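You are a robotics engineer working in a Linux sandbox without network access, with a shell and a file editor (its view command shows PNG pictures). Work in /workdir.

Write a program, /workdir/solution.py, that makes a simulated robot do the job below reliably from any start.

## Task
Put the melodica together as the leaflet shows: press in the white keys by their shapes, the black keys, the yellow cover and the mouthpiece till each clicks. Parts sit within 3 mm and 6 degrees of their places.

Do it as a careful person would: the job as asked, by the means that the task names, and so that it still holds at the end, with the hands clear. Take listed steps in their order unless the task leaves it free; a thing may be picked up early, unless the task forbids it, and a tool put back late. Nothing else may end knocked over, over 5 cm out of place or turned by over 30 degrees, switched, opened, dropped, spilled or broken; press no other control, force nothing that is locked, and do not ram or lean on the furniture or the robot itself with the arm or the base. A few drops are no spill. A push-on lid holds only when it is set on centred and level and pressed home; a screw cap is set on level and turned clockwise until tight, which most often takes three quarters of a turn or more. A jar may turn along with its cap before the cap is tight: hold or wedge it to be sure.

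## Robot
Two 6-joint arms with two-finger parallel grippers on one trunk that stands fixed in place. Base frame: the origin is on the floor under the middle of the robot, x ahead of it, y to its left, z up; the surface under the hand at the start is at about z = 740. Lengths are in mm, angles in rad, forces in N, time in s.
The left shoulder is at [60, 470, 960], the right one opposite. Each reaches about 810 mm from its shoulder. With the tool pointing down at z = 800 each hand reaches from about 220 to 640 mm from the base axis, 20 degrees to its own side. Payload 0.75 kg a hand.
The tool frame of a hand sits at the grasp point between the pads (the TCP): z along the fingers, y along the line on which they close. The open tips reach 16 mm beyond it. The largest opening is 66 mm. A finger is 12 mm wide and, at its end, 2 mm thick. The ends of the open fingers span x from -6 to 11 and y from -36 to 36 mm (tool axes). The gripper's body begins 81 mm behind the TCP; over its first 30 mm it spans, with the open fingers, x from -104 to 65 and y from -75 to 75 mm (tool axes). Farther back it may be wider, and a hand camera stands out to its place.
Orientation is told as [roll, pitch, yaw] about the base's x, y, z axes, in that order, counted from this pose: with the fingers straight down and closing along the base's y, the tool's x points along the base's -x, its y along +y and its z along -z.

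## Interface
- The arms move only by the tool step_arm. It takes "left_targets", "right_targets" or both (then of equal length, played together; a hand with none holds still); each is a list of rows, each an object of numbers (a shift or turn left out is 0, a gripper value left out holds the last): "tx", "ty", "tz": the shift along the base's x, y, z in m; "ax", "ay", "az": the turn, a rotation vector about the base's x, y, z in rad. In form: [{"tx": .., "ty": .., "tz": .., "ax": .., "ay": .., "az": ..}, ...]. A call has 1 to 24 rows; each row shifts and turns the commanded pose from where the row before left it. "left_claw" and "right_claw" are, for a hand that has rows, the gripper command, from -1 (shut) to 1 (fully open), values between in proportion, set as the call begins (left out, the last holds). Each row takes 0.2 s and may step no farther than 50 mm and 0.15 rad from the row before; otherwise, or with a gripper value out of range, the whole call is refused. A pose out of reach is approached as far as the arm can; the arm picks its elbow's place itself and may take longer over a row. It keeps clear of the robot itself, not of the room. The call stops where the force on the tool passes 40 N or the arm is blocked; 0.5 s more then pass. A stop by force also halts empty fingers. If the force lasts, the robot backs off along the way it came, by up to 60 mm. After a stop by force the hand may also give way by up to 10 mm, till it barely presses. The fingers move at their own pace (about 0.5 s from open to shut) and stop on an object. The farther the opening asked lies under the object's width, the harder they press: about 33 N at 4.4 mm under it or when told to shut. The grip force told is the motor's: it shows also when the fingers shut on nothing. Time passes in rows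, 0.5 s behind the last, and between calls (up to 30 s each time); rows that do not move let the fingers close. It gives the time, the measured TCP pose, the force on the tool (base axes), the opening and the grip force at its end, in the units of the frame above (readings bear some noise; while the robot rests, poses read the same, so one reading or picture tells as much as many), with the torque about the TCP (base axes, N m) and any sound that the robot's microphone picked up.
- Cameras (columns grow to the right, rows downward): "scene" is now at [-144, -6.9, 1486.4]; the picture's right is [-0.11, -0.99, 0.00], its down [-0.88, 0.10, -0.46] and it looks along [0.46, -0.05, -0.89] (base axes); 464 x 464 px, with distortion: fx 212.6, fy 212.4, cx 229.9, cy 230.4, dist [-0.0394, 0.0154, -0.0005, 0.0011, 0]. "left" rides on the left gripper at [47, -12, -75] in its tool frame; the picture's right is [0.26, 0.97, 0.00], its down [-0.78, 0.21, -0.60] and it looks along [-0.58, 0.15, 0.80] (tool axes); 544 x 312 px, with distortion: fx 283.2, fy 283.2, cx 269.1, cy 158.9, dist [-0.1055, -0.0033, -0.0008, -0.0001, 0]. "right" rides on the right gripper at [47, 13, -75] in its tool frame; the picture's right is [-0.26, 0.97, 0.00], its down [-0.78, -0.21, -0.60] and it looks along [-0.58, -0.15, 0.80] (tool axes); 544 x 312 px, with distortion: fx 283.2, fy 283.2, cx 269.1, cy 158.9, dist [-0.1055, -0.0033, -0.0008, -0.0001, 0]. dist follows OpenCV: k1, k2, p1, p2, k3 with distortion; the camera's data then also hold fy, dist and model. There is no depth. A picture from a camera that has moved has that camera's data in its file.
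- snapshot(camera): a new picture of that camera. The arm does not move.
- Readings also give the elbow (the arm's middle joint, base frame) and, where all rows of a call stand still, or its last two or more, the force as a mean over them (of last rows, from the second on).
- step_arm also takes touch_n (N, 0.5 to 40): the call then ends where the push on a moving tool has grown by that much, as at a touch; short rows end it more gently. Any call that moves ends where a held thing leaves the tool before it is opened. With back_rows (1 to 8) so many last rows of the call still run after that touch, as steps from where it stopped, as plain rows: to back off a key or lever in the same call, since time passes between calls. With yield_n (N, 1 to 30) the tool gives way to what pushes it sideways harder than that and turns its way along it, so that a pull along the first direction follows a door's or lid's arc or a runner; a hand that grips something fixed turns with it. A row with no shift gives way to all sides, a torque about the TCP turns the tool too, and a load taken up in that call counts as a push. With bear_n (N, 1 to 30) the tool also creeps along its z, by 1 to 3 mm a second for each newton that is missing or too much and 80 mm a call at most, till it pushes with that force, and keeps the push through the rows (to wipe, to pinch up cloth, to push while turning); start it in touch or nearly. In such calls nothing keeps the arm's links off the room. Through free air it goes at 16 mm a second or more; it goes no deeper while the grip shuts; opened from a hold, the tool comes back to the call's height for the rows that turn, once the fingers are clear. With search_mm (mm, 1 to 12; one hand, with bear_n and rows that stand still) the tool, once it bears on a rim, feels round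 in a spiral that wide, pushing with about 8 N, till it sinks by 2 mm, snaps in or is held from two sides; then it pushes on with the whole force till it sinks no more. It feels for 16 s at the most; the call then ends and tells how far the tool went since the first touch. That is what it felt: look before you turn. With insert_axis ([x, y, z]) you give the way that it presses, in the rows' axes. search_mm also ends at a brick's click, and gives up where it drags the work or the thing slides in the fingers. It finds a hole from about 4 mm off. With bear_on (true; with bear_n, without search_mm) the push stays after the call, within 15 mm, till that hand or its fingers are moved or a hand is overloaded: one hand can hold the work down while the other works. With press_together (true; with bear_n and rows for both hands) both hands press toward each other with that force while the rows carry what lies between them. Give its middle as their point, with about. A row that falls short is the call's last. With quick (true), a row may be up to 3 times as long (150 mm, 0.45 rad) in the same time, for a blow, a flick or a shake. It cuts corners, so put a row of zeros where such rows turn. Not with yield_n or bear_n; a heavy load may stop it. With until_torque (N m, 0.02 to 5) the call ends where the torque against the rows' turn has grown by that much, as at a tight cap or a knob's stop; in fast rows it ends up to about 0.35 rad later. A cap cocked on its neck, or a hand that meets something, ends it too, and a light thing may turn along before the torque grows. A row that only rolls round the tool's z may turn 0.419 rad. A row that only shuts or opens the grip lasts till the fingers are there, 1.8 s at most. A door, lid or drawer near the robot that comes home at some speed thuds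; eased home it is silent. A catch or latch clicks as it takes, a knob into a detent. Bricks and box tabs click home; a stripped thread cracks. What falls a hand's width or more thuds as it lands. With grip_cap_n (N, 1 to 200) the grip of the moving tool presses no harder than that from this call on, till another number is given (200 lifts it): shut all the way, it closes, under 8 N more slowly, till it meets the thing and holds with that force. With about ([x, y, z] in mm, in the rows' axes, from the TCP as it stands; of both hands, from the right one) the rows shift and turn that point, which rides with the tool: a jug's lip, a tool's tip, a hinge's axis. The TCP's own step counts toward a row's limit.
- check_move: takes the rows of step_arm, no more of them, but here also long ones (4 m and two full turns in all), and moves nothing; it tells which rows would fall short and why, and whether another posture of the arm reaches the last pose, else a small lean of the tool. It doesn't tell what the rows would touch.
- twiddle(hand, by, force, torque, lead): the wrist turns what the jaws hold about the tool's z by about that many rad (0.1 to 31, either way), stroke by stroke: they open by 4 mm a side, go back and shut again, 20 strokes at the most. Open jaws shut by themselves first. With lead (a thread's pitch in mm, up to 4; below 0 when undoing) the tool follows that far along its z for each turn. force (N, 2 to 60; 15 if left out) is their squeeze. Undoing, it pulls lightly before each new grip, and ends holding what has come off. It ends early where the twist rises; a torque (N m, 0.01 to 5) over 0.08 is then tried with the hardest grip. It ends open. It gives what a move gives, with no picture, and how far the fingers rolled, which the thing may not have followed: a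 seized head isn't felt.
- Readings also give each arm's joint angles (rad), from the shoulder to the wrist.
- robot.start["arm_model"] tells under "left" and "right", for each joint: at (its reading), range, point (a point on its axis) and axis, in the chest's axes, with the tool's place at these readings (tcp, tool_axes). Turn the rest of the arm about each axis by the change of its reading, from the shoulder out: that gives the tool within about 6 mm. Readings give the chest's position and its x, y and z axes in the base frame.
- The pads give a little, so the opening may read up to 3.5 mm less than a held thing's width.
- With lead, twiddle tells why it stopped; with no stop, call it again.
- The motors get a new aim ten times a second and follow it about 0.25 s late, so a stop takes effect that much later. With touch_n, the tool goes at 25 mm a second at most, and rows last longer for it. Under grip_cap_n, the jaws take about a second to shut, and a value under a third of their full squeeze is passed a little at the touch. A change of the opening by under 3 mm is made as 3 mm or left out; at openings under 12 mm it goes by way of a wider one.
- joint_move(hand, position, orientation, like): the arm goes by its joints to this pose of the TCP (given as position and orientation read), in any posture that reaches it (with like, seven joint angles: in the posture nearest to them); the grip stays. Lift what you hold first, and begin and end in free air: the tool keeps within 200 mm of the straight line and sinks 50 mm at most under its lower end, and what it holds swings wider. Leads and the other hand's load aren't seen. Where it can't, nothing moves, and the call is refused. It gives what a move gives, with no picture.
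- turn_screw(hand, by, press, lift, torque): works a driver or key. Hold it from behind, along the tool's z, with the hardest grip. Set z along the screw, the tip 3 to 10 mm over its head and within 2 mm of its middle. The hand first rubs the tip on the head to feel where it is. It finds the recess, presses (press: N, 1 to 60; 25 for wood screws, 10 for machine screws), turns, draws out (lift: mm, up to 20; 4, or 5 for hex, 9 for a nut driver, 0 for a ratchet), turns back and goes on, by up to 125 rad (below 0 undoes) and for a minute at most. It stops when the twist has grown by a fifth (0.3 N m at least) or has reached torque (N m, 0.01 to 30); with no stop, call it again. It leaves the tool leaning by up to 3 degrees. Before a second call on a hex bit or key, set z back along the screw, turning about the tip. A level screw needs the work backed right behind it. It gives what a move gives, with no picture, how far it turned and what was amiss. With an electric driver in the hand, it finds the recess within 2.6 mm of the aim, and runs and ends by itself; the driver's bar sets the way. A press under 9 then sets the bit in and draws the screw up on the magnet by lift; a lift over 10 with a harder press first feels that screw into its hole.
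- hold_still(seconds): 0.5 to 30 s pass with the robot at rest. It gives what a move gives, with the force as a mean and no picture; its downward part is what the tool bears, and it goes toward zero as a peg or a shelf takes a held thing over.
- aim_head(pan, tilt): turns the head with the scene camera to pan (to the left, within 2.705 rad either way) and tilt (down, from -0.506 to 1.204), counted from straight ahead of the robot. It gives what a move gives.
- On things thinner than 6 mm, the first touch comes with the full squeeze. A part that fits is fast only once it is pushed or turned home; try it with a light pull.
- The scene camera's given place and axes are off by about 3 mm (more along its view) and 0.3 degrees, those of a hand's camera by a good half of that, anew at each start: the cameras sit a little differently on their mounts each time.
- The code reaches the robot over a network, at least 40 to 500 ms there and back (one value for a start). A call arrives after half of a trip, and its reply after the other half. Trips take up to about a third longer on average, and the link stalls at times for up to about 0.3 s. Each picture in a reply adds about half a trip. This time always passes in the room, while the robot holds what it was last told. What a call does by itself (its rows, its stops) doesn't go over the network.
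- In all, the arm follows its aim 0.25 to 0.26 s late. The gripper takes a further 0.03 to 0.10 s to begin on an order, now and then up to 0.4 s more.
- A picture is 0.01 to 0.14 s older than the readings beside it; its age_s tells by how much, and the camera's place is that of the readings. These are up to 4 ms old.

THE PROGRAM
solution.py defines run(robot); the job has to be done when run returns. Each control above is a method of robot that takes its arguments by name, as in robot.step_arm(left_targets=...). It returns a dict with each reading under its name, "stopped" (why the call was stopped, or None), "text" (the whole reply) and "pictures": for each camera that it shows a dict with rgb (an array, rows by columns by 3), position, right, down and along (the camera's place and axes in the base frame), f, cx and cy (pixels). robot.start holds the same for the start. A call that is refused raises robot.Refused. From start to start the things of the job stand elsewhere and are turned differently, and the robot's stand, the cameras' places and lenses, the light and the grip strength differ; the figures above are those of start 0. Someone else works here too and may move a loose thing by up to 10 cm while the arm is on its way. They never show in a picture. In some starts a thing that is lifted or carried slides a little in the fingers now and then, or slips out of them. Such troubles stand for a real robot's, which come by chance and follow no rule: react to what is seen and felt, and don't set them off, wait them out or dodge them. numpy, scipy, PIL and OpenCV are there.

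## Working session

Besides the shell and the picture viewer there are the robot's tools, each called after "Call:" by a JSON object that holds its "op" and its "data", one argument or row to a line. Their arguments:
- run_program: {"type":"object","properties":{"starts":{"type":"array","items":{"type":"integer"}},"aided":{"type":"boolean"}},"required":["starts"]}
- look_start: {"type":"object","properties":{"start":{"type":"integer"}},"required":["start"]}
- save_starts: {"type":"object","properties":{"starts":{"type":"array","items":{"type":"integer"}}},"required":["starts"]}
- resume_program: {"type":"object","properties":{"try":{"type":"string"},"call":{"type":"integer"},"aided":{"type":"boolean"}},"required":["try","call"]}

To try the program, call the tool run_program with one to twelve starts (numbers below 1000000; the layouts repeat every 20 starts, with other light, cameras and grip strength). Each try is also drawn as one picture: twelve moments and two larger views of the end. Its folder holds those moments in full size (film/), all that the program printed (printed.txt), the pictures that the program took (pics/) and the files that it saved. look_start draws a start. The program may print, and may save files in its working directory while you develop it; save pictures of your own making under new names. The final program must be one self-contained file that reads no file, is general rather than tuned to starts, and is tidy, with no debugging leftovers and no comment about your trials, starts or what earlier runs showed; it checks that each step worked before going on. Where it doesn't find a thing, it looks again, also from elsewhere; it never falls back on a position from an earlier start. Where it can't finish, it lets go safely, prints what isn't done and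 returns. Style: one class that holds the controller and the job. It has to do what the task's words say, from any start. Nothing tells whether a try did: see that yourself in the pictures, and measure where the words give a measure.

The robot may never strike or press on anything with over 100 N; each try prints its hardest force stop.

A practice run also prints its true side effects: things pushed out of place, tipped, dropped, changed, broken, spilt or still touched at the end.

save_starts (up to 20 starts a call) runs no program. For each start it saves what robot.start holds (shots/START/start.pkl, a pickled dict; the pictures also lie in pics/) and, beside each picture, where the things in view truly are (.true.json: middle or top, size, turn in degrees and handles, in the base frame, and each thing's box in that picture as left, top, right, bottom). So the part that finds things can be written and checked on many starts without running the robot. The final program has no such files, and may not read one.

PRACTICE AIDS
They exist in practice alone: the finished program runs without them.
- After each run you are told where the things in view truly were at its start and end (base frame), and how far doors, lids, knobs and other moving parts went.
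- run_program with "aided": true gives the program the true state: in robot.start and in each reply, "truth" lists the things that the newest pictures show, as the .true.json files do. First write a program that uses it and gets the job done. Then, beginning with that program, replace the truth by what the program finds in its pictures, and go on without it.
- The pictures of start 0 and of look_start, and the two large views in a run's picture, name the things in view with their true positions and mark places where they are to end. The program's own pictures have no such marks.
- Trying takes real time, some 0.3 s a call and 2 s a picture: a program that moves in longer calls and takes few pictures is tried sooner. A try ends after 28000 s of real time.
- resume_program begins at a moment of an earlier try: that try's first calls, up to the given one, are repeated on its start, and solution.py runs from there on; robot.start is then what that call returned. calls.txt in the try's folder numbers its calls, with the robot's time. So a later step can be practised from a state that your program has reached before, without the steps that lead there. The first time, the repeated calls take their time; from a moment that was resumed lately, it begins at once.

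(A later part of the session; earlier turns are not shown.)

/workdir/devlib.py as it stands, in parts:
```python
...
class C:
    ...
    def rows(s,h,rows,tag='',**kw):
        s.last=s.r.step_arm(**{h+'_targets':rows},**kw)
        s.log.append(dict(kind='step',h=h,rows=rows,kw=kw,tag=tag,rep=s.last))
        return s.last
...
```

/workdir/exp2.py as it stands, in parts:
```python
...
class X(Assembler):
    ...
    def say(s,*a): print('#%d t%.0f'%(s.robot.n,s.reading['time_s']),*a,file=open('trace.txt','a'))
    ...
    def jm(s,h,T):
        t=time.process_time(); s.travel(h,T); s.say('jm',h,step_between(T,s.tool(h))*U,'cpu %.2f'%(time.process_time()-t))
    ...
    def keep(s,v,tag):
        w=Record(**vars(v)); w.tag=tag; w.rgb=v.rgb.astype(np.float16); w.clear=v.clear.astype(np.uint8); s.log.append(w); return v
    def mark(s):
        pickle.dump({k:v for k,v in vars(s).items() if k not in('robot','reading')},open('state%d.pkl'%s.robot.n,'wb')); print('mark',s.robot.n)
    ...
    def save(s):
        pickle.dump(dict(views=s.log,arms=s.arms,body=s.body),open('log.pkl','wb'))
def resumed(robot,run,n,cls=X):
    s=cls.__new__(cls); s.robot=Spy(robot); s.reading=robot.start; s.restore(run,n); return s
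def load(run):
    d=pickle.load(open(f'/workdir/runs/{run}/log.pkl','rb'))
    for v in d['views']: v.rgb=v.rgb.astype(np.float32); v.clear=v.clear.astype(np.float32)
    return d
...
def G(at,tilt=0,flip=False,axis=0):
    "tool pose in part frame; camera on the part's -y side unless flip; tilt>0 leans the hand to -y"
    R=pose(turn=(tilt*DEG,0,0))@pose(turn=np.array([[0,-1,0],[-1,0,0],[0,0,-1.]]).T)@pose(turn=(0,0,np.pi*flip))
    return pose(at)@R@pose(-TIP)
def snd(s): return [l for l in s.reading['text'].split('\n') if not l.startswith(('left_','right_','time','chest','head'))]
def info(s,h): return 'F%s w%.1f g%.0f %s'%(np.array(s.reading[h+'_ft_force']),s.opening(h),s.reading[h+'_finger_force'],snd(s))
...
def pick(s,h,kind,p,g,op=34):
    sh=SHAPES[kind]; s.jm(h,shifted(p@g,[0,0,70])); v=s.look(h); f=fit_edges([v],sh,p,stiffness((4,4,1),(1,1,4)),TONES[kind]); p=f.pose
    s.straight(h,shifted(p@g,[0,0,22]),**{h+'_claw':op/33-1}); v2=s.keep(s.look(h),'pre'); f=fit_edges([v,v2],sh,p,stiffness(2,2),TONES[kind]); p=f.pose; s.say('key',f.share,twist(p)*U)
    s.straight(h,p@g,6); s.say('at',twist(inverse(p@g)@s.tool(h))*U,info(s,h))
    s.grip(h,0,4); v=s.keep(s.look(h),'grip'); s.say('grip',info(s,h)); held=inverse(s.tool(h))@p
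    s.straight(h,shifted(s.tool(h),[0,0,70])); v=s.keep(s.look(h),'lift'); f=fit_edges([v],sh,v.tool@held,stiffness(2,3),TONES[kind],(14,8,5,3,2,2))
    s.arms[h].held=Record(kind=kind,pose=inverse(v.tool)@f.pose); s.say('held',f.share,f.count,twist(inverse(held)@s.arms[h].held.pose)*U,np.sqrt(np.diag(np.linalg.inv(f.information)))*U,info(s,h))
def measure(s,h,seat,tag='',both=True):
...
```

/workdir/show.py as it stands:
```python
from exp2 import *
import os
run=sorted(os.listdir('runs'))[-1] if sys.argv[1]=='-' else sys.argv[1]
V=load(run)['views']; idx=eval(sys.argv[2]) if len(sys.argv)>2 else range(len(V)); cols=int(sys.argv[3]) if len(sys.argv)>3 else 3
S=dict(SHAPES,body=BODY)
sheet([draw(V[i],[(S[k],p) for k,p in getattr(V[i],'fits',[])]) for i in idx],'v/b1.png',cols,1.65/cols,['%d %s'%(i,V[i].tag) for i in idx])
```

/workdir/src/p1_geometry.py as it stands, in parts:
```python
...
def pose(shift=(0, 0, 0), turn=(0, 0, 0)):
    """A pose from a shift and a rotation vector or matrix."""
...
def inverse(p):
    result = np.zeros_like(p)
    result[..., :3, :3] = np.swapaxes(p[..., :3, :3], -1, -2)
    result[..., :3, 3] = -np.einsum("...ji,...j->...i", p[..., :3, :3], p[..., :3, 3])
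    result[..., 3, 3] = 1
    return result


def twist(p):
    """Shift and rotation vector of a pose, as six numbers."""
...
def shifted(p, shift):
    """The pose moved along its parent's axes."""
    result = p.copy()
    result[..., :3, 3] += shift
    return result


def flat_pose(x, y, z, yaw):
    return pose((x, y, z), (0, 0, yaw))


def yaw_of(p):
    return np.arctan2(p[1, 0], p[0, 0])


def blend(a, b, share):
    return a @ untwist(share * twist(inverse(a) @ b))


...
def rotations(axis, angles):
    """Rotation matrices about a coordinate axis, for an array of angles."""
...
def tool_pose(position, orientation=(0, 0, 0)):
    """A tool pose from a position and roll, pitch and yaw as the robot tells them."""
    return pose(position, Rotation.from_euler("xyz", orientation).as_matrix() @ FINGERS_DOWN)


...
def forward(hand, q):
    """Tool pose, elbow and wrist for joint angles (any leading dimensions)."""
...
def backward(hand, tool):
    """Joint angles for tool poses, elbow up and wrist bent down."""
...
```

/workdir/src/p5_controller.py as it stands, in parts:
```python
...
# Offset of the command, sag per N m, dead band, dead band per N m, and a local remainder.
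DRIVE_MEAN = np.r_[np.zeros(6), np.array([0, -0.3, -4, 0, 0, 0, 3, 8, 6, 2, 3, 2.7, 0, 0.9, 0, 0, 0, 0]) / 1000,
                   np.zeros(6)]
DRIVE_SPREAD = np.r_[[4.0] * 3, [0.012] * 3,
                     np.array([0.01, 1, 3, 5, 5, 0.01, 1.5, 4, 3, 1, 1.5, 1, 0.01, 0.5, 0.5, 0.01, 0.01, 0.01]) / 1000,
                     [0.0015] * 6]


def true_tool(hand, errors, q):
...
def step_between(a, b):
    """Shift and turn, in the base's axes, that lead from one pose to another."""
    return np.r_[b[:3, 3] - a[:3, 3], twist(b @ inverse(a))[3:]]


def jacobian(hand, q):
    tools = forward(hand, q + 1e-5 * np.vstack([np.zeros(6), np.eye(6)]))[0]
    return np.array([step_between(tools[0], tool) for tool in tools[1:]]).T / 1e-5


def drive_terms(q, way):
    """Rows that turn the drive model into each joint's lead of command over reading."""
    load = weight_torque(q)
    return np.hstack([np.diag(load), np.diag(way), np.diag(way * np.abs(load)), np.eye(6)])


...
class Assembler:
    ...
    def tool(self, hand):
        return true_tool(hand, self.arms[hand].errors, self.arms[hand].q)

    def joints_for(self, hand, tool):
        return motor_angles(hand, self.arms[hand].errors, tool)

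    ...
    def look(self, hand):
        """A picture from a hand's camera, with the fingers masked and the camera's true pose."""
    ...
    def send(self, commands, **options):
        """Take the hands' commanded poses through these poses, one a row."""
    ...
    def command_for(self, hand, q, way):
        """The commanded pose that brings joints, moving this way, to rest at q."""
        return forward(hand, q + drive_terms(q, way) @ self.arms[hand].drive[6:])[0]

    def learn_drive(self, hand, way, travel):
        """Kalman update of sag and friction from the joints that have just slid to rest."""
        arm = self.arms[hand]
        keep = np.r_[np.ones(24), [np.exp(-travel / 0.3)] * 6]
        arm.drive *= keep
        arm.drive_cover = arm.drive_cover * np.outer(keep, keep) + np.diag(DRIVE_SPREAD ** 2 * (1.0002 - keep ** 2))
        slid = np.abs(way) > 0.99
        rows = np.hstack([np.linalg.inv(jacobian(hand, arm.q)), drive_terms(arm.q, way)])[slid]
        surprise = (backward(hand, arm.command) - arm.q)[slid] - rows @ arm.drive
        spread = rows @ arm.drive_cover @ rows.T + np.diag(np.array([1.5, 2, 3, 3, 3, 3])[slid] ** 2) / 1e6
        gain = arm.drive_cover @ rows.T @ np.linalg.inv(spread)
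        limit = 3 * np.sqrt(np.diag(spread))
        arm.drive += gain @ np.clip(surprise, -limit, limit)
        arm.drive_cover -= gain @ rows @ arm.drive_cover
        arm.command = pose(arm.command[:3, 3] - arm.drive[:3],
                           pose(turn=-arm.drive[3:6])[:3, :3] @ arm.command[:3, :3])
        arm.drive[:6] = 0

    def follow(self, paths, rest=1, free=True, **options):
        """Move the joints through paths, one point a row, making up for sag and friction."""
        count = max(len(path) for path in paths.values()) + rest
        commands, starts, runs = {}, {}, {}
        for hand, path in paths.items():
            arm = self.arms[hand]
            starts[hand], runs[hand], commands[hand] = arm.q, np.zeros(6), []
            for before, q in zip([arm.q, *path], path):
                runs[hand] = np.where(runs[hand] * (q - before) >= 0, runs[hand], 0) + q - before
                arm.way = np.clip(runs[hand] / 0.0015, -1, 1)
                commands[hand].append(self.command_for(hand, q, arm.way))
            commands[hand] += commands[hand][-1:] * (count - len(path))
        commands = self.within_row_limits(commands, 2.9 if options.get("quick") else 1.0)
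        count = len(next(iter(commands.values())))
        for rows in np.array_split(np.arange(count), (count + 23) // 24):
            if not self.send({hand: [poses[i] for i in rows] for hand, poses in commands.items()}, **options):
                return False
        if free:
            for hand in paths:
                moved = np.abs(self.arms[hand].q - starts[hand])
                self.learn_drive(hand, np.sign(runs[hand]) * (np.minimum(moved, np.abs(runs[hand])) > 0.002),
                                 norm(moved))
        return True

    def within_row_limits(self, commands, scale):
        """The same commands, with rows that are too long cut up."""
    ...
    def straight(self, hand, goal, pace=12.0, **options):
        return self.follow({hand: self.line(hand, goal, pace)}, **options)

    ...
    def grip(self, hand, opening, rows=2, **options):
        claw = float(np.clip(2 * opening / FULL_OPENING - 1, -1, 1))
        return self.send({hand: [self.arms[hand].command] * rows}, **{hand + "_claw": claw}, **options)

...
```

```bash
cd /workdir && python - <<'E'
s=open('src/p5_controller.py').read()
s=s.replace('''                moved = np.abs(self.arms[hand].q - starts[hand])
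                self.learn_drive(hand, np.sign(runs[hand]) * (np.minimum(moved, np.abs(runs[hand])) > 0.002),
                                 norm(moved))
''','''                moved, way = self.arms[hand].q - starts[hand], self.arms[hand].way
                way = np.where((np.abs(way) < 0.99) & (np.abs(moved) > 0.003) & (np.abs(moved) < 0.02), np.sign(moved), way)
                self.learn_drive(hand, way, norm(moved), 4.0 if options.get("quick") else 1.0)
''')
s=s.replace("def learn_drive(self, hand, way, travel):","def learn_drive(self, hand, way, travel, doubt):")
s=s.replace('''        rows = np.hstack([np.linalg.inv(jacobian(hand, arm.q)), drive_terms(arm.q, way)])[slid]
''','''        rows = np.hstack([np.linalg.inv(jacobian(hand, arm.q)), drive_terms(arm.q, way)])[slid]
        jitter = rows[:, :6] * JITTER
''')
s=s.replace("+ np.diag(np.array([1.5, 2, 3, 3, 3, 3])[slid] ** 2) / 1e6","+ jitter @ jitter.T + np.eye(len(rows)) * (0.0012 * doubt) ** 2")
s=s.replace("3, 8, 6, 2, 3, 2.7, 0, 0.9,","2.5, 8, 6, 3.5, 3, 2.5, 0, 1.0,")
s=s.replace("[0.0015] * 6]\n","[0.0015] * 6]\nJITTER = np.r_[[0.5] * 3, [0.002] * 3]\n")
open('src/p5_controller.py','w').write(s)
E
cat >> exp2.py <<'E'
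def servo(s,h,seat,off,tol=.5,n=8,e=None):
    for k in range(n):
        e=measure(s,h,seat,'servo',False)[0]; d=twist(inverse(off)@e)
        if norm(d[:2])+36*abs(d[5])<tol+.2 and abs(d[2])<2: break
        s.straight(h,s.body@seat@off@inverse(e)@inverse(s.body@seat)@s.tool(h),4)
    s.body=s.log[-1].fits[1][1]; s.body=flat_pose(*s.body[:2,3],s.table,yaw_of(s.body))
E
cat > solution.py <<'E'
import sys; sys.path.insert(0,'/workdir')
from exp2 import *
def run(robot):
    s=resumed(robot,'008_start0',58); h='right'; a=s.arms[h]; seat=KEY_SEATS[6][1]
    a.drive[12:24]=DRIVE_MEAN[12:24]; a.drive_cover=np.diag(DRIVE_SPREAD**2)
    try:
        for off in ((1.7,0,0),(-2.0,0,0),(0,-2.5,0),(3,0,0),(0,-.3,2.5),(0,-3.6,0)):
            s.say('== OFF',off); s.straight(h,shifted(s.tool(h),[0,0,18]),6)
            servo(s,h,seat,flat_pose(off[0],off[1],14,off[2]*DEG))
            s.straight(h,shifted(s.tool(h),[0,0,-13]),3,free=False); s.say('down',info(s,h)[:20],snd(s)[1:]); measure(s,h,seat,'DOWN',False)
        s.straight(h,shifted(s.tool(h),[0,0,18]),6); servo(s,h,seat,flat_pose(0,-.4,14,0))
        s.straight(h,shifted(s.tool(h),[0,0,-8]),3,free=False); measure(s,h,seat,'DOWN'); p=s.tool(h)@a.held.pose
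        s.grip(h,24,3); s.say(snd(s)[1:]); s.straight(h,shifted(s.tool(h),[0,0,25]),6); a.held.pose=inverse(s.tool(h))@p; measure(s,h,seat,'rel'); s.mark()
        a.held=None
        s.grip(h,0,3); s.jm(h,tool_pose((345,-90,830))); s.straight(h,tool_pose((335,-90,752)),5,free=False); q=a.q; qc=backward(h,a.command)
        K=np.array([43,200,190,78,37,10.4]); J=jacobian(h,q)[:3]/1000; L=[]
        for k in range(26):
            F=np.r_[s.dice.uniform(-5,5,2)*(k>0),-s.dice.uniform(14,22)]; d=J.T@F/K+s.dice.uniform(-1,1,6)*[0,0,0,0,0,.03]
            s.send({h:[forward(h,qc+d)[0]]*3}); L.append((qc+d,a.q,a.q,np.r_[s.reading[h+'_ft_force'],s.reading[h+'_wrist_torque']],np.r_[F,F]))
            if s.reading['stopped']: break
        pickle.dump(L,open('L.pkl','wb'))
    finally: s.save()
E
cat > b9.py <<'E'
from exp2 import *
L=np.array(pickle.load(open(f'runs/011_start0/L.pkl','rb'))); h='right'; A=[];b=[]
for qc,q,_,w,F in L:
    J=jacobian(h,q)*np.array([.001]*3+[1]*3)[:,None]; Ji=np.linalg.inv(J).T
    A.append(-np.hstack([Ji*(qc-q),np.eye(6)[:,:3]])[:3]); b.append(w[:3])
for qc,q,_,w,F in L[:8]: print(F[:3],w,forward(h,q)[0][:3,3],(qc-q)*1000)
A=np.vstack(A);b=np.hstack(b); x=np.linalg.lstsq(A,b,rcond=None)[0]; print(len(L),x,(b-A@x).reshape(-1,3).std(0))
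E
```

```text
(no output)
```

Call:
{"op": "resume_program", "data": {
  "try": "008_start0",
  "call": 58
}}

```text
start 0: the program ran to its end; ended at 175 s after 97 calls; force stops 1, the hardest at 44 N; side effects: none; picture: runs/011_start0/film.png
truly, at the start (base frame, mm): melodica body middle [430.0, -65.0, 758.0], turned -94.0 degrees; white melodica key middle [348.0, -378.0, 758.0], turned -90.0 degrees; white melodica key middle [348.0, -243.0, 758.0], turned -90.0 degrees; white melodica key middle [488.0, -333.0, 758.0], turned -90.0 degrees; white melodica key middle [373.0, -497.0, 750.0], turned 67.0 degrees; white melodica key middle [348.0, -288.0, 758.0], turned -90.0 degrees; white melodica key middle [488.0, -378.0, 758.0], turned -90.0 degrees; white melodica key middle [488.0, -243.0, 758.0], turned -90.0 degrees; white melodica key middle [348.0, -333.0, 758.0], turned -90.0 degrees; white melodica key middle [505.0, -489.0, 753.0], turned 12.0 degrees; white melodica key middle [488.0, -288.0, 758.0], turned -90.0 degrees; black melodica key middle [612.0, 443.0, 748.0], turned 76.0 degrees; black melodica key middle [567.0, 380.0, 762.0], turned -58.0 degrees; black melodica key middle [288.0, 209.0, 745.0], turned 2.0 degrees; black melodica key middle [531.0, 143.0, 745.0], turned 113.0 degrees; black melodica key middle [703.0, 405.0, 749.0], turned 40.0 degrees
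truly, at the end (base frame, mm): melodica body middle [428.0, -68.0, 758.0], turned -94.0 degrees; white melodica key middle [348.0, -378.0, 758.0], turned -90.0 degrees; white melodica key middle [348.0, -243.0, 758.0], turned -90.0 degrees; white melodica key middle [488.0, -333.0, 758.0], turned -90.0 degrees; white melodica key middle [373.0, -497.0, 750.0], turned 67.0 degrees; white melodica key middle [348.0, -288.0, 758.0], turned -90.0 degrees; white melodica key middle [488.0, -378.0, 758.0], turned -90.0 degrees; white melodica key middle [419.0, -99.0, 774.0], turned -94.0 degrees; white melodica key middle [348.0, -333.0, 758.0], turned -90.0 degrees; white melodica key middle [505.0, -489.0, 753.0], turned 12.0 degrees; white melodica key middle [488.0, -288.0, 758.0], turned -90.0 degrees; black melodica key middle [612.0, 443.0, 748.0], turned 76.0 degrees; black melodica key middle [567.0, 380.0, 762.0], turned -58.0 degrees; black melodica key middle [288.0, 209.0, 745.0], turned 2.0 degrees; black melodica key middle [531.0, 143.0, 745.0], turned 113.0 degrees; black melodica key middle [640.0, 355.0, 763.0], turned -103.0 degrees
mark 149
```

```bash
cd /workdir && cat $(ls -d runs/*|tail -1)/trace.txt | tr -s ' ' | sed 's/sh .*body/b/; s/right key-seat//'; python b9.py | tr -s ' '
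```

```text
#58 t96 == OFF (1.7, 0, 0)
#60 t97 servo  [ 5.77 -1.67 33.36 -0.71 -1.31 0.62] b [ 0.31 -0.19 0. -0. ]
#62 t99 servo  [ 0.56 -1.6 12.73 -0.58 0.13 -0.47] b [ 0.24 -0.16 -0.03 0.02]
#64 t100 servo  [ 1.55 -0.01 13.16 -0.09 0.13 -0.06] b [ 0.18 -0.41 -0.01 -0.02]
#65 t102 down F[0.8 1.1 9.3] w13.7 []
#66 t102 DOWN  [-0.23 -0.22 5.05 0.19 0.54 -0.25] b [ 1.08 0.24 -0.5 0.07]
#66 t102 == OFF (-2.0, 0, 0)
#68 t104 servo  [-1.85 1.42 21.8 0.09 0.29 -0.17] b [ 2.88 -1.93 -0.1 -0.1 ]
#70 t105 servo  [-1.66 -0.62 12.84 -0.32 -0. 0.07] b [ 3.05 -2. 0.01 -0.07]
#72 t106 servo  [-2.2 0.23 16.35 0.14 0.11 0.02] b [ 3.19 -1.94 -0.02 -0.08]
#74 t108 servo  [-2.75 0.84 15.93 0.22 0.43 0.1 ] b [ 3.04 -1.9 -0.19 -0.09]
#76 t109 servo  [-1.96 0.15 14.71 -0. 0.18 0.08] b [ 3.06 -2.1 -0.08 -0.08]
#77 t111 down F[-4.5 -3.5 14.6] w1 []
#78 t111 DOWN  [-2.79 0.66 9.03 -0.01 0.43 0.19] b [-0.21 0.39 0.11 0.02]
#78 t111 == OFF (0, -2.5, 0)
#80 t112 servo  [-4.79 1.99 27.7 0.55 0.7 0.68] b [-0.1 0.41 -0.06 0.02]
#82 t114 servo  [ 0.13 -1.92 12.56 -0.19 -0.03 0.18] b [-0.22 0.3 -0.04 0.04]
#84 t115 servo  [ 0.2 -4.23 11.37 -0.24 -0.32 0.09] b [-0.37 0.35 -0.23 0.05]
#86 t116 servo  [ 0.37 -3.53 12.72 -0.09 -0.3 0.14] b [-0.23 0.25 0.05 0.02]
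#88 t117 servo  [-0.28 -1.64 14.6 -0.28 0.24 -0.28] b [-0.09 0.39 -0. 0.03]
#90 t119 servo  [ 0.6 -2.95 13.8 0.3 -0.07 0.21] b [-0.45 0.25 -0.07 0.05]
#92 t120 servo  [ 0.32 -4.07 13.46 -0.07 0.05 -0.18] b [-0.4 0.39 -0.09 0.04]
#94 t121 servo  [-0.04 -3.58 13.45 -0.29 -0.1 -0.17] b [-0.13 0.28 -0.12 0.04]
#96 t124 down F[-7.3 -7.3 14.5] w1 []
#97 t124 DOWN  [ 0.12 -2.38 8.99 0.05 -0.09 0.41] b [-0.02 0.26 -0.09 -0. ]
#97 t124 == OFF (3, 0, 0)
#99 t126 servo  [-0.58 -1.71 26.28 -0.02 -0.35 0.09] b [-0.41 0.06 0.18 0.23]
#101 t127 servo  [ 2.34 -0.24 15.55 -0.12 -0.32 0.08] b [-0.15 0.01 -0.07 0.27]
#103 t129 servo  [ 4.09 1.57 14.08 -0.12 -0.07 0.23] b [-0.36 0.1 0.22 0.2 ]
#105 t130 servo  [ 4.22 1.45 14.09 -0.09 -0.1 0.23] b [-0.33 0.06 0.19 0.2 ]
#107 t131 servo  [ 2.99 0.26 14.26 -0.22 -0.07 0.24] b [-0.01 0.41 -0.09 0.27]
#108 t133 down F[ 2.7 3.2 16.4] w1 []
#109 t133 DOWN  [2.04 0.57 8.88 0.25 0.21 0.18] b [-0.55 0.31 -0.21 0.01]
#109 t133 == OFF (0, -0.3, 2.5)
#111 t135 servo  [ 1.58 0.8 27.71 0.5 0.52 0.29] b [-0.53 0.27 -0.1 0.02]
#113 t136 servo  [-0.09 -0.51 13.72 -0.35 -0.04 2.41] b [-0.41 0.06 -0.14 0.05]
#114 t138 down F[-0.2 -0.3 11.5] w1 []
#115 t138 DOWN  [-1.6 -0.44 6.94 3.31 0.48 2.45] b [-0.4 0.71 -0.03 0.03]
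#115 t138 == OFF (0, -3.6, 0)
#117 t140 servo  [-3.05 0.34 23.32 1.35 0.65 1.82] b [ 0.35 0.25 -0.14 0.09]
#119 t142 servo  [ 2.8 -4.14 12.63 -0.01 -0.39 0.13] b [ 0.33 0.33 -0.16 0.14]
#121 t143 servo  [ 1.09 -2.72 14.42 1.88 -0.33 0.56] b [0.27 0.26 0.14 0.11]
#123 t144 servo  [-0.14 -4.18 14.33 -2.08 0.16 -0.28] b [ 0.52 0.46 -0.17 0.09]
#125 t146 servo  [-0.66 -3.35 14.42 2. -0.17 0.57] b [0.24 0.28 0.06 0.12]
#127 t148 servo  [ 0.67 -5.07 13.75 -1.89 0.35 -0.38] b [ 0.54 0.39 -0.05 0.12]
#129 t149 servo  [-0.25 -4.31 15.08 0.05 0.2 0.09] b [ 0.32 0.11 -0.15 0.13]
#131 t150 servo  [-1.51 -3.15 14.24 -0.15 -0.05 0.09] b [ 0.29 0.17 -0.03 0.13]
#133 t153 down F[-4.8 -6. 15. ] w1 []
#134 t153 DOWN  [-1.25 -2.76 8.98 0.03 -0.11 1.01] b [ 0.07 0.19 -0.17 -0.02]
#136 t155 servo  [-1.96 -2.1 25.85 0.08 0.07 1.1 ] b [-0.01 0.33 0.02 -0.01]
#138 t157 servo  [ 0.91 -0.71 14.31 -0.15 0.06 0.21] b [ 0.12 -0.04 0.01 -0.03]
#140 t158 servo  [ 1.39 -1.08 12.45 0.07 -0.29 0.24] b [-0.02 0.04 -0.11 -0.04]
#142 t159 servo  [ 0.39 -0.27 14.2 -0.04 -0.2 0.03] b [ 0.03 0.08 0.01 -0.02]
#144 t161 DOWN  [-0. -0.27 8.05 0.1 -0.16 -0.11] b [ 0.2 0.05 -0.12 0.02]
#145 t161 DOWN left key-seat [ 0.72 0.05 7.5 0.02 -0.14 -0.24] b [-0.06 0.31 -0.2 -0.02]
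#146 t163 []
#148 t164 rel  [-0.04 -0.07 7.81 0.21 -0.01 -0.11] b [-0.14 0.19 -0.05 0.02]
#149 t164 rel left key-seat [ 0.85 -0.04 7.26 -0. -0.85 0.15] b [-0.13 0.33 -0.14 0.02]
#151 t168 jm right [-1.83 -0.04 1.36 -0.15 0.05 0.28] cpu 0.11
[ 0. 0. -21.1] [-0.3 -0.4 38.7 0.11 0.21 -0.05] [335.2 -95.4 757.4] [ 5.91 57.74 22.74 -0.16 -6.07 -2.89]
[ 0.23 -2.77 -21.67] [ 2.1 7.1 37.9 -0.01 0.14 0.13] [335.2 -95.5 757.4] [-13.71 61.35 27.31 -3.89 5.06 3.24]
[ -4.4 0.11 -18.33] [-0.8 -0.9 -1. 0.18 -0.09 -0.02] [334. -93.4 757.6] [40.53 52.51 28.46 6.11 6.83 -5.38]
3 [ -23.17 741.95 941.25 -30600.11 620.73 -212.75 8.85 9.66 61.85] [0. 0. 0.]
```

```bash
cd /workdir && sed -n '/#115/,/#131/p' runs/011_start0/trace.txt | grep -o "sh .*body" | tr -s ' '
cat > solution.py <<'E'
import sys; sys.path.insert(0,'/workdir')
from exp2 import *
def run(robot):
    s=resumed(robot,'011_start0',149); h='right'; a=s.arms[h]; seat=KEY_SEATS[6][1]; p=s.tool(h)@a.held.pose; a.held=None
    K=np.array([50,265,227,78,37,10.4])
    try:
        s.grip(h,0,3); print(info(s,h)); C=s.command_for(h,a.q,np.zeros(6)); s.send({h:[C]*2}); R=rotations(2,a.q[0])
        for st in (.1,.2,.4,.8):
            F=[]
            for k in range(12): s.send({h:[shifted(C,[0,0,st*(k%2)])]}); F.append((s.reading[h+'_ft_force']@R)[0])
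            print(st,np.array(F).round(1))
        s.straight(h,s.body@seat@G((1.5,0,32)),6); s.straight(h,s.body@seat@G((1.5,0,20)),4); s.keep(s.look(h),'press')
        for f in (2,4,6,9,12,16):
            q=a.q; J=jacobian(h,q)[:3]/1000; d=J.T@[0,0,-f]/K
            s.send({h:[s.command_for(h,q+d,np.sign(d)*(abs(d)>.001))]*3}); print(f,twist(inverse(s.body@seat@G((1.5,0,12)))@s.tool(h))*U,info(s,h)[:20],snd(s)[1:])
        s.keep(s.look(h),'press'); s.keep(s.look('left'),'press')
    finally: s.save()
E
```

```text
sh 0.97 slip [ 0.11 0.17 0.61 2.76 0. -0.58] body
sh 0.83 slip [ 0.25 -0.11 -0.29 0.78 0.08 -1.1 ] body
sh 0.86 slip [ 0.27 -0.2 -0.25 0.85 0.07 -1.05] body
sh 0.96 slip [ 0.13 0.17 0.5 2.81 -0.11 -0.59] body
sh 0.86 slip [ 0.26 -0.24 -0.22 0.84 0.07 -1.05] body
sh 0.96 slip [ 0.11 0.11 0.59 2.71 -0.09 -0.58] body
sh 0.86 slip [ 0.26 -0.24 -0.2 0.81 0.06 -1.04] body
sh 0.86 slip [ 0.27 -0.21 -0.31 0.86 0.12 -1.02] body
sh 0.86 slip [ 0.27 -0.2 -0.25 0.84 0.11 -1.02] body
```

Call:
{"op": "resume_program", "data": {
  "try": "011_start0",
  "call": 149
}}

```text
start 0: the program ran to its end; ended at 215 s after 61 calls; force stops 0; side effects: melodica white is still touched; picture: runs/012_start0/film.png
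truly, at the start (base frame, mm): melodica body middle [430.0, -65.0, 758.0], turned -94.0 degrees; white melodica key middle [348.0, -378.0, 758.0], turned -90.0 degrees; white melodica key middle [348.0, -243.0, 758.0], turned -90.0 degrees; white melodica key middle [488.0, -333.0, 758.0], turned -90.0 degrees; white melodica key middle [373.0, -497.0, 750.0], turned 67.0 degrees; white melodica key middle [348.0, -288.0, 758.0], turned -90.0 degrees; white melodica key middle [488.0, -378.0, 758.0], turned -90.0 degrees; white melodica key middle [488.0, -243.0, 758.0], turned -90.0 degrees; white melodica key middle [348.0, -333.0, 758.0], turned -90.0 degrees; white melodica key middle [505.0, -489.0, 753.0], turned 12.0 degrees; white melodica key middle [488.0, -288.0, 758.0], turned -90.0 degrees; black melodica key middle [612.0, 443.0, 748.0], turned 76.0 degrees; black melodica key middle [567.0, 380.0, 762.0], turned -58.0 degrees; black melodica key middle [288.0, 209.0, 745.0], turned 2.0 degrees; black melodica key middle [531.0, 143.0, 745.0], turned 113.0 degrees; black melodica key middle [703.0, 405.0, 749.0], turned 40.0 degrees
truly, at the end (base frame, mm): melodica body middle [428.0, -68.0, 758.0], turned -94.0 degrees; white melodica key middle [348.0, -378.0, 758.0], turned -90.0 degrees; white melodica key middle [348.0, -243.0, 758.0], turned -90.0 degrees; white melodica key middle [488.0, -333.0, 758.0], turned -90.0 degrees; white melodica key middle [373.0, -497.0, 750.0], turned 67.0 degrees; white melodica key middle [348.0, -288.0, 758.0], turned -90.0 degrees; white melodica key middle [488.0, -378.0, 758.0], turned -90.0 degrees; white melodica key middle [418.0, -100.0, 766.0], turned -94.0 degrees; white melodica key middle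 [348.0, -333.0, 758.0], turned -90.0 degrees; white melodica key middle [505.0, -489.0, 753.0], turned 12.0 degrees; white melodica key middle [488.0, -288.0, 758.0], turned -90.0 degrees; black melodica key middle [612.0, 443.0, 748.0], turned 76.0 degrees; black melodica key middle [567.0, 380.0, 762.0], turned -58.0 degrees; black melodica key middle [288.0, 209.0, 745.0], turned 2.0 degrees; black melodica key middle [531.0, 143.0, 745.0], turned 113.0 degrees; black melodica key middle [640.0, 355.0, 763.0], turned -103.0 degrees
F[ 3.6  4.  -6.1] w0.0 g26 ["right joints allow a turn about the tool's z of: [2.094, -3.84]"]
0.1 [13.9 13.1 10.  10.8 -2.1 -2.1 -2.   4.  -3.2  3.2  3.   2.6]
0.2 [ 2.8  3.6 -2.5  2.6  2.   1.9  3.   2.6  3.1  2.8  2.3  2.7]
0.4 [ 3.4 -2.9  2.9  2.8  3.   2.3  2.   2.4  2.9  1.9  2.3  2.3]
0.8 [2.5 1.  3.  7.9 2.1 9.6 4.1 3.8 1.8 8.6 3.3 1.1]
2 [-0.06 -2.43 -7.38  0.28  0.25 -0.25] F[-2.5 -3.7  4.1] w0 []
4 [ 0.12 -4.16 -6.17  0.39  0.37 -0.14] F[2.1 1.8 7.4] w0.0  []
6 [-0.1  -4.36 -5.56  0.44  0.48 -0.08] F[-6.4 -6.5  8.5] w0 []
9 [-0.1  -4.36 -5.56  0.44  0.48 -0.08] F[ 2.3  2.  12. ] w0 []
12 [-0.1  -4.45 -5.06  0.44  0.48 -0.08] F[ 2.   2.8 15.2] w0 []
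16 [ 0.46 -5.18 -0.76  0.55  0.49 -0.1 ] F[ 5.7  6.7 15.7] w0 ['heard: snap']
```

```bash
cd /workdir
cat > solution.py <<'E'
import sys; sys.path.insert(0,'/workdir')
from exp2 import *
K=np.array([50,265,227,78,37,10.4])
def force(s,h,q,F):
    d=jacobian(h,q)[:3].T/1000@F/K; return s.command_for(h,q+d,np.zeros(6))
def run(robot):
    s=resumed(robot,'011_start0',149); s.arms['right'].held=None; h='left'; a=s.arms[h]; seat=SOCKET
    try:
        s.grip('right',0,1); H=s.body@G((121,-18,36.5))@pose(turn=(0,0,-np.pi/2)); s.jm('right',shifted(H,[0,0,25]))
        pick(s,h,'mouthpiece',flat_pose(376.52,167.3,756.5,-53.53*DEG),pose(turn=(0,0,-np.pi/2))@G((0,-9,-2.5)),32)
        goal=lambda x,z:s.body@shifted(seat,[x,0,z])@inverse(a.held.pose)
        s.jm(h,goal(-24,45)); s.straight(h,goal(-22,3),6)
        s.straight('right',H,4,free=False); qr=s.arms['right'].q; s.send({'right':[force(s,'right',qr,np.array([0,0,-f])) for f in (5,10,15,20,20)]}); s.say('hold',info(s,'right')[:22]); s.mark()
        for x in (-19,-18,-17,-16,-15,-12,-9):
            e=measure(s,h,seat,'servo',False)[0]; s.straight(h,s.body@shifted(seat,[x,0,0])@inverse(e)@inverse(s.body@seat)@s.tool(h),3,free=x<-14)
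        measure(s,h,seat,'in',False); s.mark(); ax=s.body[:3,0]; q=a.q; T=s.tool(h); TR=s.tool('right')
        for f in (3,6,9,12,16,20,24,28):
            s.send(s.within_row_limits({h:[force(s,h,q,ax*f)]*3,'right':[force(s,'right',qr,-.4*f*ax-20*UP)]*3},.3)); s.say(f,s.reading['left_ft_force']@s.body[:3,:3],s.reading['right_ft_force']@s.body[:3,:3],[x for x in snd(s) if 'allow' not in x],step_between(T,s.tool(h))*U,step_between(TR,s.tool('right'))*U)
            done='snap' in s.reading['text'] or s.reading['stopped']
            measure(s,h,seat,'push',False)
            if done: break
    finally: s.save()
E
```

```text
(no output)
```

Call:
{"op": "resume_program", "data": {
  "try": "011_start0",
  "call": 149
}}

```text
start 0: the program ran to its end; ended at 203 s after 42 calls; force stops 1, the hardest at 40 N; side effects: melodica body is still touched; melodica mouthpiece is still touched; picture: runs/013_start0/film.png
truly, at the start (base frame, mm): melodica body middle [430.0, -65.0, 758.0], turned -94.0 degrees; white melodica key middle [348.0, -378.0, 758.0], turned -90.0 degrees; white melodica key middle [348.0, -243.0, 758.0], turned -90.0 degrees; white melodica key middle [488.0, -333.0, 758.0], turned -90.0 degrees; white melodica key middle [373.0, -497.0, 750.0], turned 67.0 degrees; white melodica key middle [348.0, -288.0, 758.0], turned -90.0 degrees; white melodica key middle [488.0, -378.0, 758.0], turned -90.0 degrees; white melodica key middle [488.0, -243.0, 758.0], turned -90.0 degrees; white melodica key middle [348.0, -333.0, 758.0], turned -90.0 degrees; white melodica key middle [505.0, -489.0, 753.0], turned 12.0 degrees; white melodica key middle [488.0, -288.0, 758.0], turned -90.0 degrees; black melodica key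 middle [612.0, 443.0, 748.0], turned 76.0 degrees; black melodica key middle [567.0, 380.0, 762.0], turned -58.0 degrees; black melodica key middle [288.0, 209.0, 745.0], turned 2.0 degrees; black melodica key middle [531.0, 143.0, 745.0], turned 113.0 degrees; black melodica key middle [703.0, 405.0, 749.0], turned 40.0 degrees
truly, at the end (base frame, mm): melodica body middle [422.0, -89.0, 759.0], turned -92.0 degrees; white melodica key middle [347.0, -384.0, 758.0], turned -90.0 degrees; white melodica key middle [347.0, -249.0, 758.0], turned -90.0 degrees; white melodica key middle [487.0, -339.0, 758.0], turned -90.0 degrees; white melodica key middle [373.0, -497.0, 750.0], turned 67.0 degrees; white melodica key middle [347.0, -294.0, 758.0], turned -90.0 degrees; white melodica key middle [487.0, -384.0, 758.0], turned -90.0 degrees; white melodica key middle [413.0, -121.0, 774.0], turned -92.0 degrees; white melodica key middle [347.0, -339.0, 758.0], turned -90.0 degrees; white melodica key middle [504.0, -493.0, 753.0], turned 12.0 degrees; white melodica key middle [487.0, -294.0, 758.0], turned -90.0 degrees; black melodica key middle [288.0, 209.0, 745.0], turned 2.0 degrees; black melodica key middle [531.0, 143.0, 745.0], turned 113.0 degrees; black melodica key middle [703.0, 405.0, 749.0], turned 40.0 degrees; black melodica key middle [640.0, 355.0, 763.0], turned -103.0 degrees; hinge cover middle [269.0, 1.0, 753.0], turned -94.0 degrees
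mark 164
mark 179
```

```bash
cd /workdir && cat $(ls -d runs/*|tail -1)/trace.txt | tr -s ' ' | sed 's/\["[a-z]* joints.*//; s/left key-seat//'; python show.py - "0,2,3,7,10,-1"
```

```text
#151 t168 jm right [-0.91 0.35 1.13 0. 0.33 -0.4 ] cpu 0.08
#152 t170 jm left [-0.37 1.41 -1.13 -0.05 0.21 0.43] cpu 0.03
#155 t172 key 0.9571915679338389 [376.24 167.4 756.79 -0.72 1.66 -53.52]
#156 t174 at [-0.92 -0.98 -1.11 -0.46 -0.05 -0.02] F[-7.2 6.6 4.1] w32.0 g0 
#158 t176 grip F[-6.7 5.7 3. ] w18.7 g33 
#160 t178 held 0.8844282078592773 58 [ 0.52 -1.48 -0.5 -0.36 -0.96 -1.11] [0.23 0.08 0.31 2.24 0.68 0.18] F[-0.3 -0.3 -7.9] w18.7 g33 
#161 t180 jm left [ 1.05 -0.53 0.5 0.04 -0.35 -0.33] cpu 0.03
#164 t186 hold F[ 4.4 3.5 19.7] w0.0
#165 t186 servo  [-23.95 -0.3 1.94 -0.32 0.34 0.35] sh 0.96 slip [-0.12 -0. 0.15 -0.15 0.24 0.26] body [0.38 0. 0.19 0.11]
#167 t187 servo  [-17.11 1.08 0.91 0.28 -0.16 0.23] sh 0.97 slip [-0.11 -0. 0.16 -0.09 0.29 0.26] body [-0.11 -0. 0. 0.09]
#169 t188 servo  [-19.62 -3.07 -1.87 -0.55 0.16 0.24] sh 0.96 slip [-0.09 0.01 0.15 -0.12 0.19 0.28] body [ 0.1 -0. 0.04 0.09]
#171 t190 servo  [-18.28 -2.02 -0.04 -0.15 0.53 -0.17] sh 0.97 slip [-0.07 0.02 0.12 -0.06 0.24 0.32] body [0.08 0. 0.13 0.03]
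#173 t191 servo  [-16.29 -0.05 -0.09 -0.12 0.08 0.01] sh 0.97 slip [-0.05 0.02 0.07 -0.03 0.28 0.32] body [ 0.12 -0. 0.05 -0.21]
#175 t192 servo  [-14.24 2.21 2.48 0.15 -0.54 0.11] sh 0.98 slip [-0.06 0.02 0.21 -0.03 -0.07 0.31] body [ 0.47 0. 0.1 -0.08]
#177 t194 servo  [-11.75 0.91 0.36 -0.18 0.03 -0.08] sh 0.97 slip [-0.04 0.01 0.24 -0.04 -0.24 0.28] body [0.16 0. 0.13 0.1 ]
#179 t195 in  [-10.79 1.06 -0.18 -0.02 0.16 0.6 ] sh 0.98 slip [-0.03 0.02 0.22 -0.02 -0.22 0.31] body [ 0.09 0. 0.11 -0.33]
#180 t196 3 [-0.7 2.96 -1.1 ] [-0.73 1.96 19.7 ] [] [ 0.29 -0.74 0.33 -0.22 -0.2 0.03] [ 0.1 -0.2 0. 0. -0. -0.23]
#181 t196 push  [-10.41 1.57 0.12 0.05 0.06 0.75] sh 0.98 slip [-0.02 0.02 0.21 -0.05 -0.22 0.3 ] body [ 0.6 -0.51 0.12 -0.46]
#182 t197 6 [-9.2 -0.31 0.2 ] [ 4.63 -1.9 17.7 ] [] [ 0.56 -2.37 0.43 -0.51 -0.42 -0.1 ] [ 0. -0.6 -0.1 0. -0. -0.23]
#183 t197 push  [-8.9 1.68 -0.07 0.4 -0.2 0.66] sh 0.96 slip [-0.05 0.02 0.22 0.03 -0.22 0.32] body [ 0.51 -0.26 0.2 -0.5 ]
#184 t199 9 [-11.08 0.87 -0.7 ] [ 4.81 0.02 18.7 ] [] [-1.18 -6.03 0.46 -0.82 -0.82 -0.35] [ 0.03 -0.89 -0.08 -0.24 -0.1 0.11]
#185 t199 push  [-5.58 1.41 0.09 0.65 -0.43 -0.41] sh 0.98 slip [-0.07 0.02 0.22 -0.03 -0.09 0.39] body [0.83 0.94 0.18 0.4 ]
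#186 t200 12 [-26.31 -12.86 -1.4 ] [ 8.26 -2.16 20.8 ] [] [-0.99 -6.74 0.96 -0.92 -0.92 -0.75] [ 0.14 -1.09 -0.07 -0.35 -0.09 0.11]
#187 t200 push  [-5.26 1.04 0.35 0.77 -0.48 -0.68] sh 0.98 slip [-0.08 0.02 0.18 -0.04 -0.01 0.48] body [1.31 1.27 0.23 0.38]
#188 t202 16 [-22.69 -5.5 -0.7 ] [11.36 -0.55 19.8 ] [] [ -4.58 -14.66 0.69 -1.54 -1.6 -1.06] [ 2.34 -3.8 0.04 -0.31 -0.14 -0. ]
#189 t202 push  [ 4.06 -0.41 0.58 1.42 -1.01 -0.73] sh 0.98 slip [-0.35 0.08 0.07 -0.11 0.02 0.85] body [-0.3 0. -0.01 0.49]
#190 t203 20 [ 6.14 2.71 -1.4 ] [-0.91 0.14 -2.8 ] ['stops so far: 1, the hardest at 40 N', 'stopped in row 4 (right hand): the force on the tool passed its limit at 40 N (the readings are from after the stop); the commanded pose is now the measured one'] [-12.96 -28.94 2.22 -3.03 -1.97 -1.36] [-0.42 1.11 -1.52 0.11 0. 0.52]
#191 t203 push  [18.9 -7.31 2.76 1.92 -1.73 -0.78] sh 0.98 slip [-0.25 -0.06 0.54 -0.08 0.69 1.07] body [ 0.01 -0.46 0. 0.44]
```

View /workdir/v/b1.png

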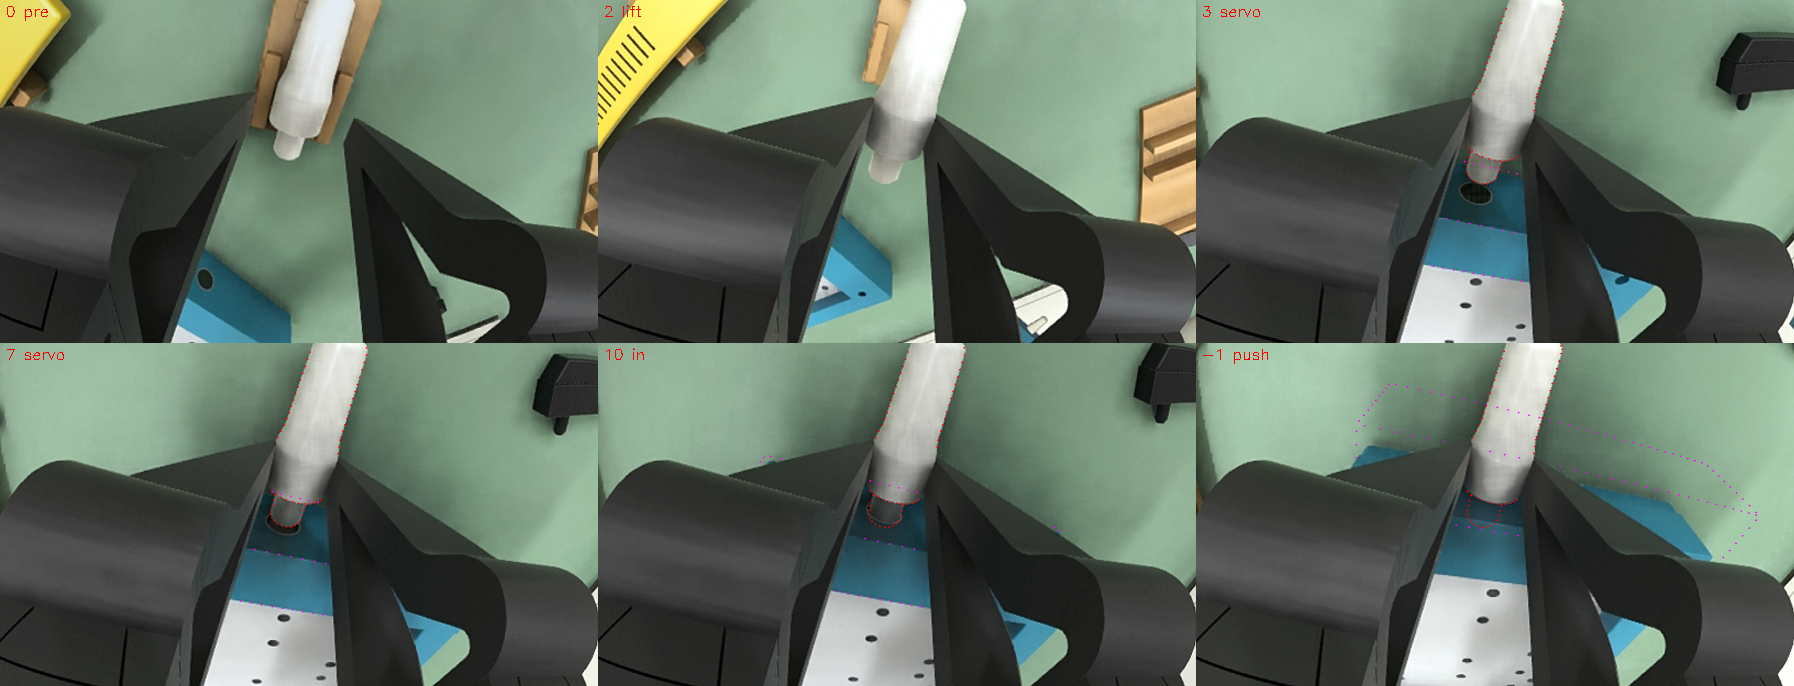

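```bash
cd /workdir
cat > solution.py <<'E'
import sys; sys.path.insert(0,'/workdir')
from exp2 import *
K=np.array([50,265,227,78,37,10.4])
def force(s,h,q,F):
    d=jacobian(h,q)[:3].T/1000@F/K; return s.command_for(h,q+d,np.zeros(6))
def run(robot):
    s=resumed(robot,'013_start0',179); h='left'; o='right'; a=s.arms[h]; seat=SOCKET
    try:
        H=s.body@pose((135+4.75+6,-18,23),(0,0,np.pi/2))@G((0,0,0),10,True)
        s.straight(o,shifted(s.tool(o),[0,0,30]),5,free=False); s.grip(o,40,1); s.jm(o,shifted(H,[0,0,40])); s.straight(o,H,5); s.keep(s.look(o),'back'); s.mark()
        ax=s.body[:3,0]; T={k:s.tool(k) for k in HANDS}; bias=0
        for f in (2,4,6,9,12,15,18,21,24,27):
            C={}
            for k,F in ((h,ax*(f-bias)-2*UP),(o,-ax*(f+bias)-.1*f*UP)):
                t=T[k].copy(); t[:2,3]=s.tool(k)[:2,3]; c=force(s,k,s.joints_for(k,t),F); C[k]=[blend(s.arms[k].command,c,x) for x in (.33,.66,1,1,1)]
            s.send(C); d={k:np.kron(np.eye(2),s.body[:3,:3].T)@step_between(T[k],s.tool(k)) for k in HANDS}; bias=.3*(d[o][0]+3)
            s.say(f,s.reading['left_ft_force']@s.body[:3,:3],s.reading['right_ft_force']@s.body[:3,:3],[x for x in snd(s) if 'allow' not in x],d[h]*U,d[o]*U)
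            done='snap' in s.reading['text'] or s.reading['stopped']
            s.keep(s.look(h),'push')
            if done: break
    finally: s.save()
E
```

```text
(no output)
```

Call:
{"op": "resume_program", "data": {
  "try": "013_start0",
  "call": 179
}}

```text
start 0: the program ran to its end; ended at 217 s after 19 calls; force stops 1, the hardest at 40 N; side effects: melodica mouthpiece is still touched; melodica body is still touched; picture: runs/014_start0/film.png
truly, at the start (base frame, mm): melodica body middle [430.0, -65.0, 758.0], turned -94.0 degrees; white melodica key middle [348.0, -378.0, 758.0], turned -90.0 degrees; white melodica key middle [348.0, -243.0, 758.0], turned -90.0 degrees; white melodica key middle [488.0, -333.0, 758.0], turned -90.0 degrees; white melodica key middle [373.0, -497.0, 750.0], turned 67.0 degrees; white melodica key middle [348.0, -288.0, 758.0], turned -90.0 degrees; white melodica key middle [488.0, -378.0, 758.0], turned -90.0 degrees; white melodica key middle [488.0, -243.0, 758.0], turned -90.0 degrees; white melodica key middle [348.0, -333.0, 758.0], turned -90.0 degrees; white melodica key middle [505.0, -489.0, 753.0], turned 12.0 degrees; white melodica key middle [488.0, -288.0, 758.0], turned -90.0 degrees; black melodica key middle [612.0, 443.0, 748.0], turned 76.0 degrees; black melodica key middle [567.0, 380.0, 762.0], turned -58.0 degrees; black melodica key middle [288.0, 209.0, 745.0], turned 2.0 degrees; black melodica key middle [531.0, 143.0, 745.0], turned 113.0 degrees; black melodica key middle [703.0, 405.0, 749.0], turned 40.0 degrees
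truly, at the end (base frame, mm): melodica body middle [432.0, -69.0, 758.0], turned -94.0 degrees; white melodica key middle [348.0, -378.0, 758.0], turned -90.0 degrees; white melodica key middle [348.0, -243.0, 758.0], turned -90.0 degrees; white melodica key middle [488.0, -333.0, 758.0], turned -90.0 degrees; white melodica key middle [373.0, -497.0, 750.0], turned 67.0 degrees; white melodica key middle [348.0, -288.0, 758.0], turned -90.0 degrees; white melodica key middle [488.0, -378.0, 758.0], turned -90.0 degrees; white melodica key middle [422.0, -101.0, 774.0], turned -94.0 degrees; white melodica key middle [348.0, -333.0, 758.0], turned -90.0 degrees; white melodica key middle [505.0, -489.0, 753.0], turned 12.0 degrees; black melodica key middle [288.0, 209.0, 745.0], turned 2.0 degrees; black melodica key middle [531.0, 143.0, 745.0], turned 113.0 degrees; black melodica key middle [703.0, 405.0, 749.0], turned 40.0 degrees; hinge cover middle [269.0, 1.0, 753.0], turned -94.0 degrees; mouthpiece middle [424.0, 87.0, 760.0], turned 178.0 degrees; mouthpiece rest middle [364.0, 182.0, 746.0], turned -54.0 degrees
mark 184
```

```bash
cd /workdir && cat $(ls -d runs/*|tail -1)/trace.txt | tr -s ' ' | sed 's/\["[a-z]* joints.*//; s/left key-seat//'; python show.py - "0,3,-1"
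```

```text
#182 t202 jm right [ 0.96 -0.99 0.32 -0.4 -0.02 0.26] cpu 0.08
#185 t207 2 [ 4.18 6.49 -1.8 ] [ 3.67 -3.97 -3. ] [] [ 2.42 -0.86 0.13 0.28 -0.32 -0.09] [-2.21 -2.31 0.44 -0.14 -0.09 0.09]
#187 t208 4 [-10.74 -5.82 0.2 ] [ 3.59 3.24 -1.2 ] [] [ 2.95 -1.22 0.14 0.35 -0.22 0.31] [-2.59 -1.54 0.34 -0.02 -0.02 -0.21]
#189 t210 6 [-19.07 -13.18 1. ] [ 5.64 4.08 -1.3 ] [] [ 5.35 -2.38 0.64 0.46 -0.38 -0.1 ] [-3.82 -2. 0.58 0.43 -0.2 -0.01]
#191 t212 9 [-23.05 -9.14 0.4 ] [11.82 1.58 0.5 ] [] [ 5.86 -1.95 0.67 0.69 -0.38 -0.1 ] [-4.2 -2.24 0.67 0.38 -0.08 0.01]
#193 t214 12 [-23.33 -7.85 2.6 ] [15.37 1.01 0.5 ] [] [ 6.92 -0.81 0.79 0.99 -0.59 -0.22] [-3.94 -1.92 0.68 0.44 -0.08 -0.29]
#195 t215 15 [-28.41 -8.39 1.9 ] [22.1 -2.25 2. ] [] [ 8.01 1.17 0.51 1.15 -0.57 -0.61] [-3.64 -0.78 0.4 0.66 -0.19 -0.44]
#197 t217 18 [ 3.5 4.74 -1.4 ] [-2.22 3.26 -1.3 ] ['stops so far: 1, the hardest at 40 N', 'stopped in row 3 (left hand): the force on the tool passed its limit at 40 N (the readings are from after the stop); the commanded pose is now the measured one'] [ 8.84 2.72 0.64 1.43 -0.55 -0.9 ] [-3.16 0.47 0.43 1. -0.31 -0.5 ]
```

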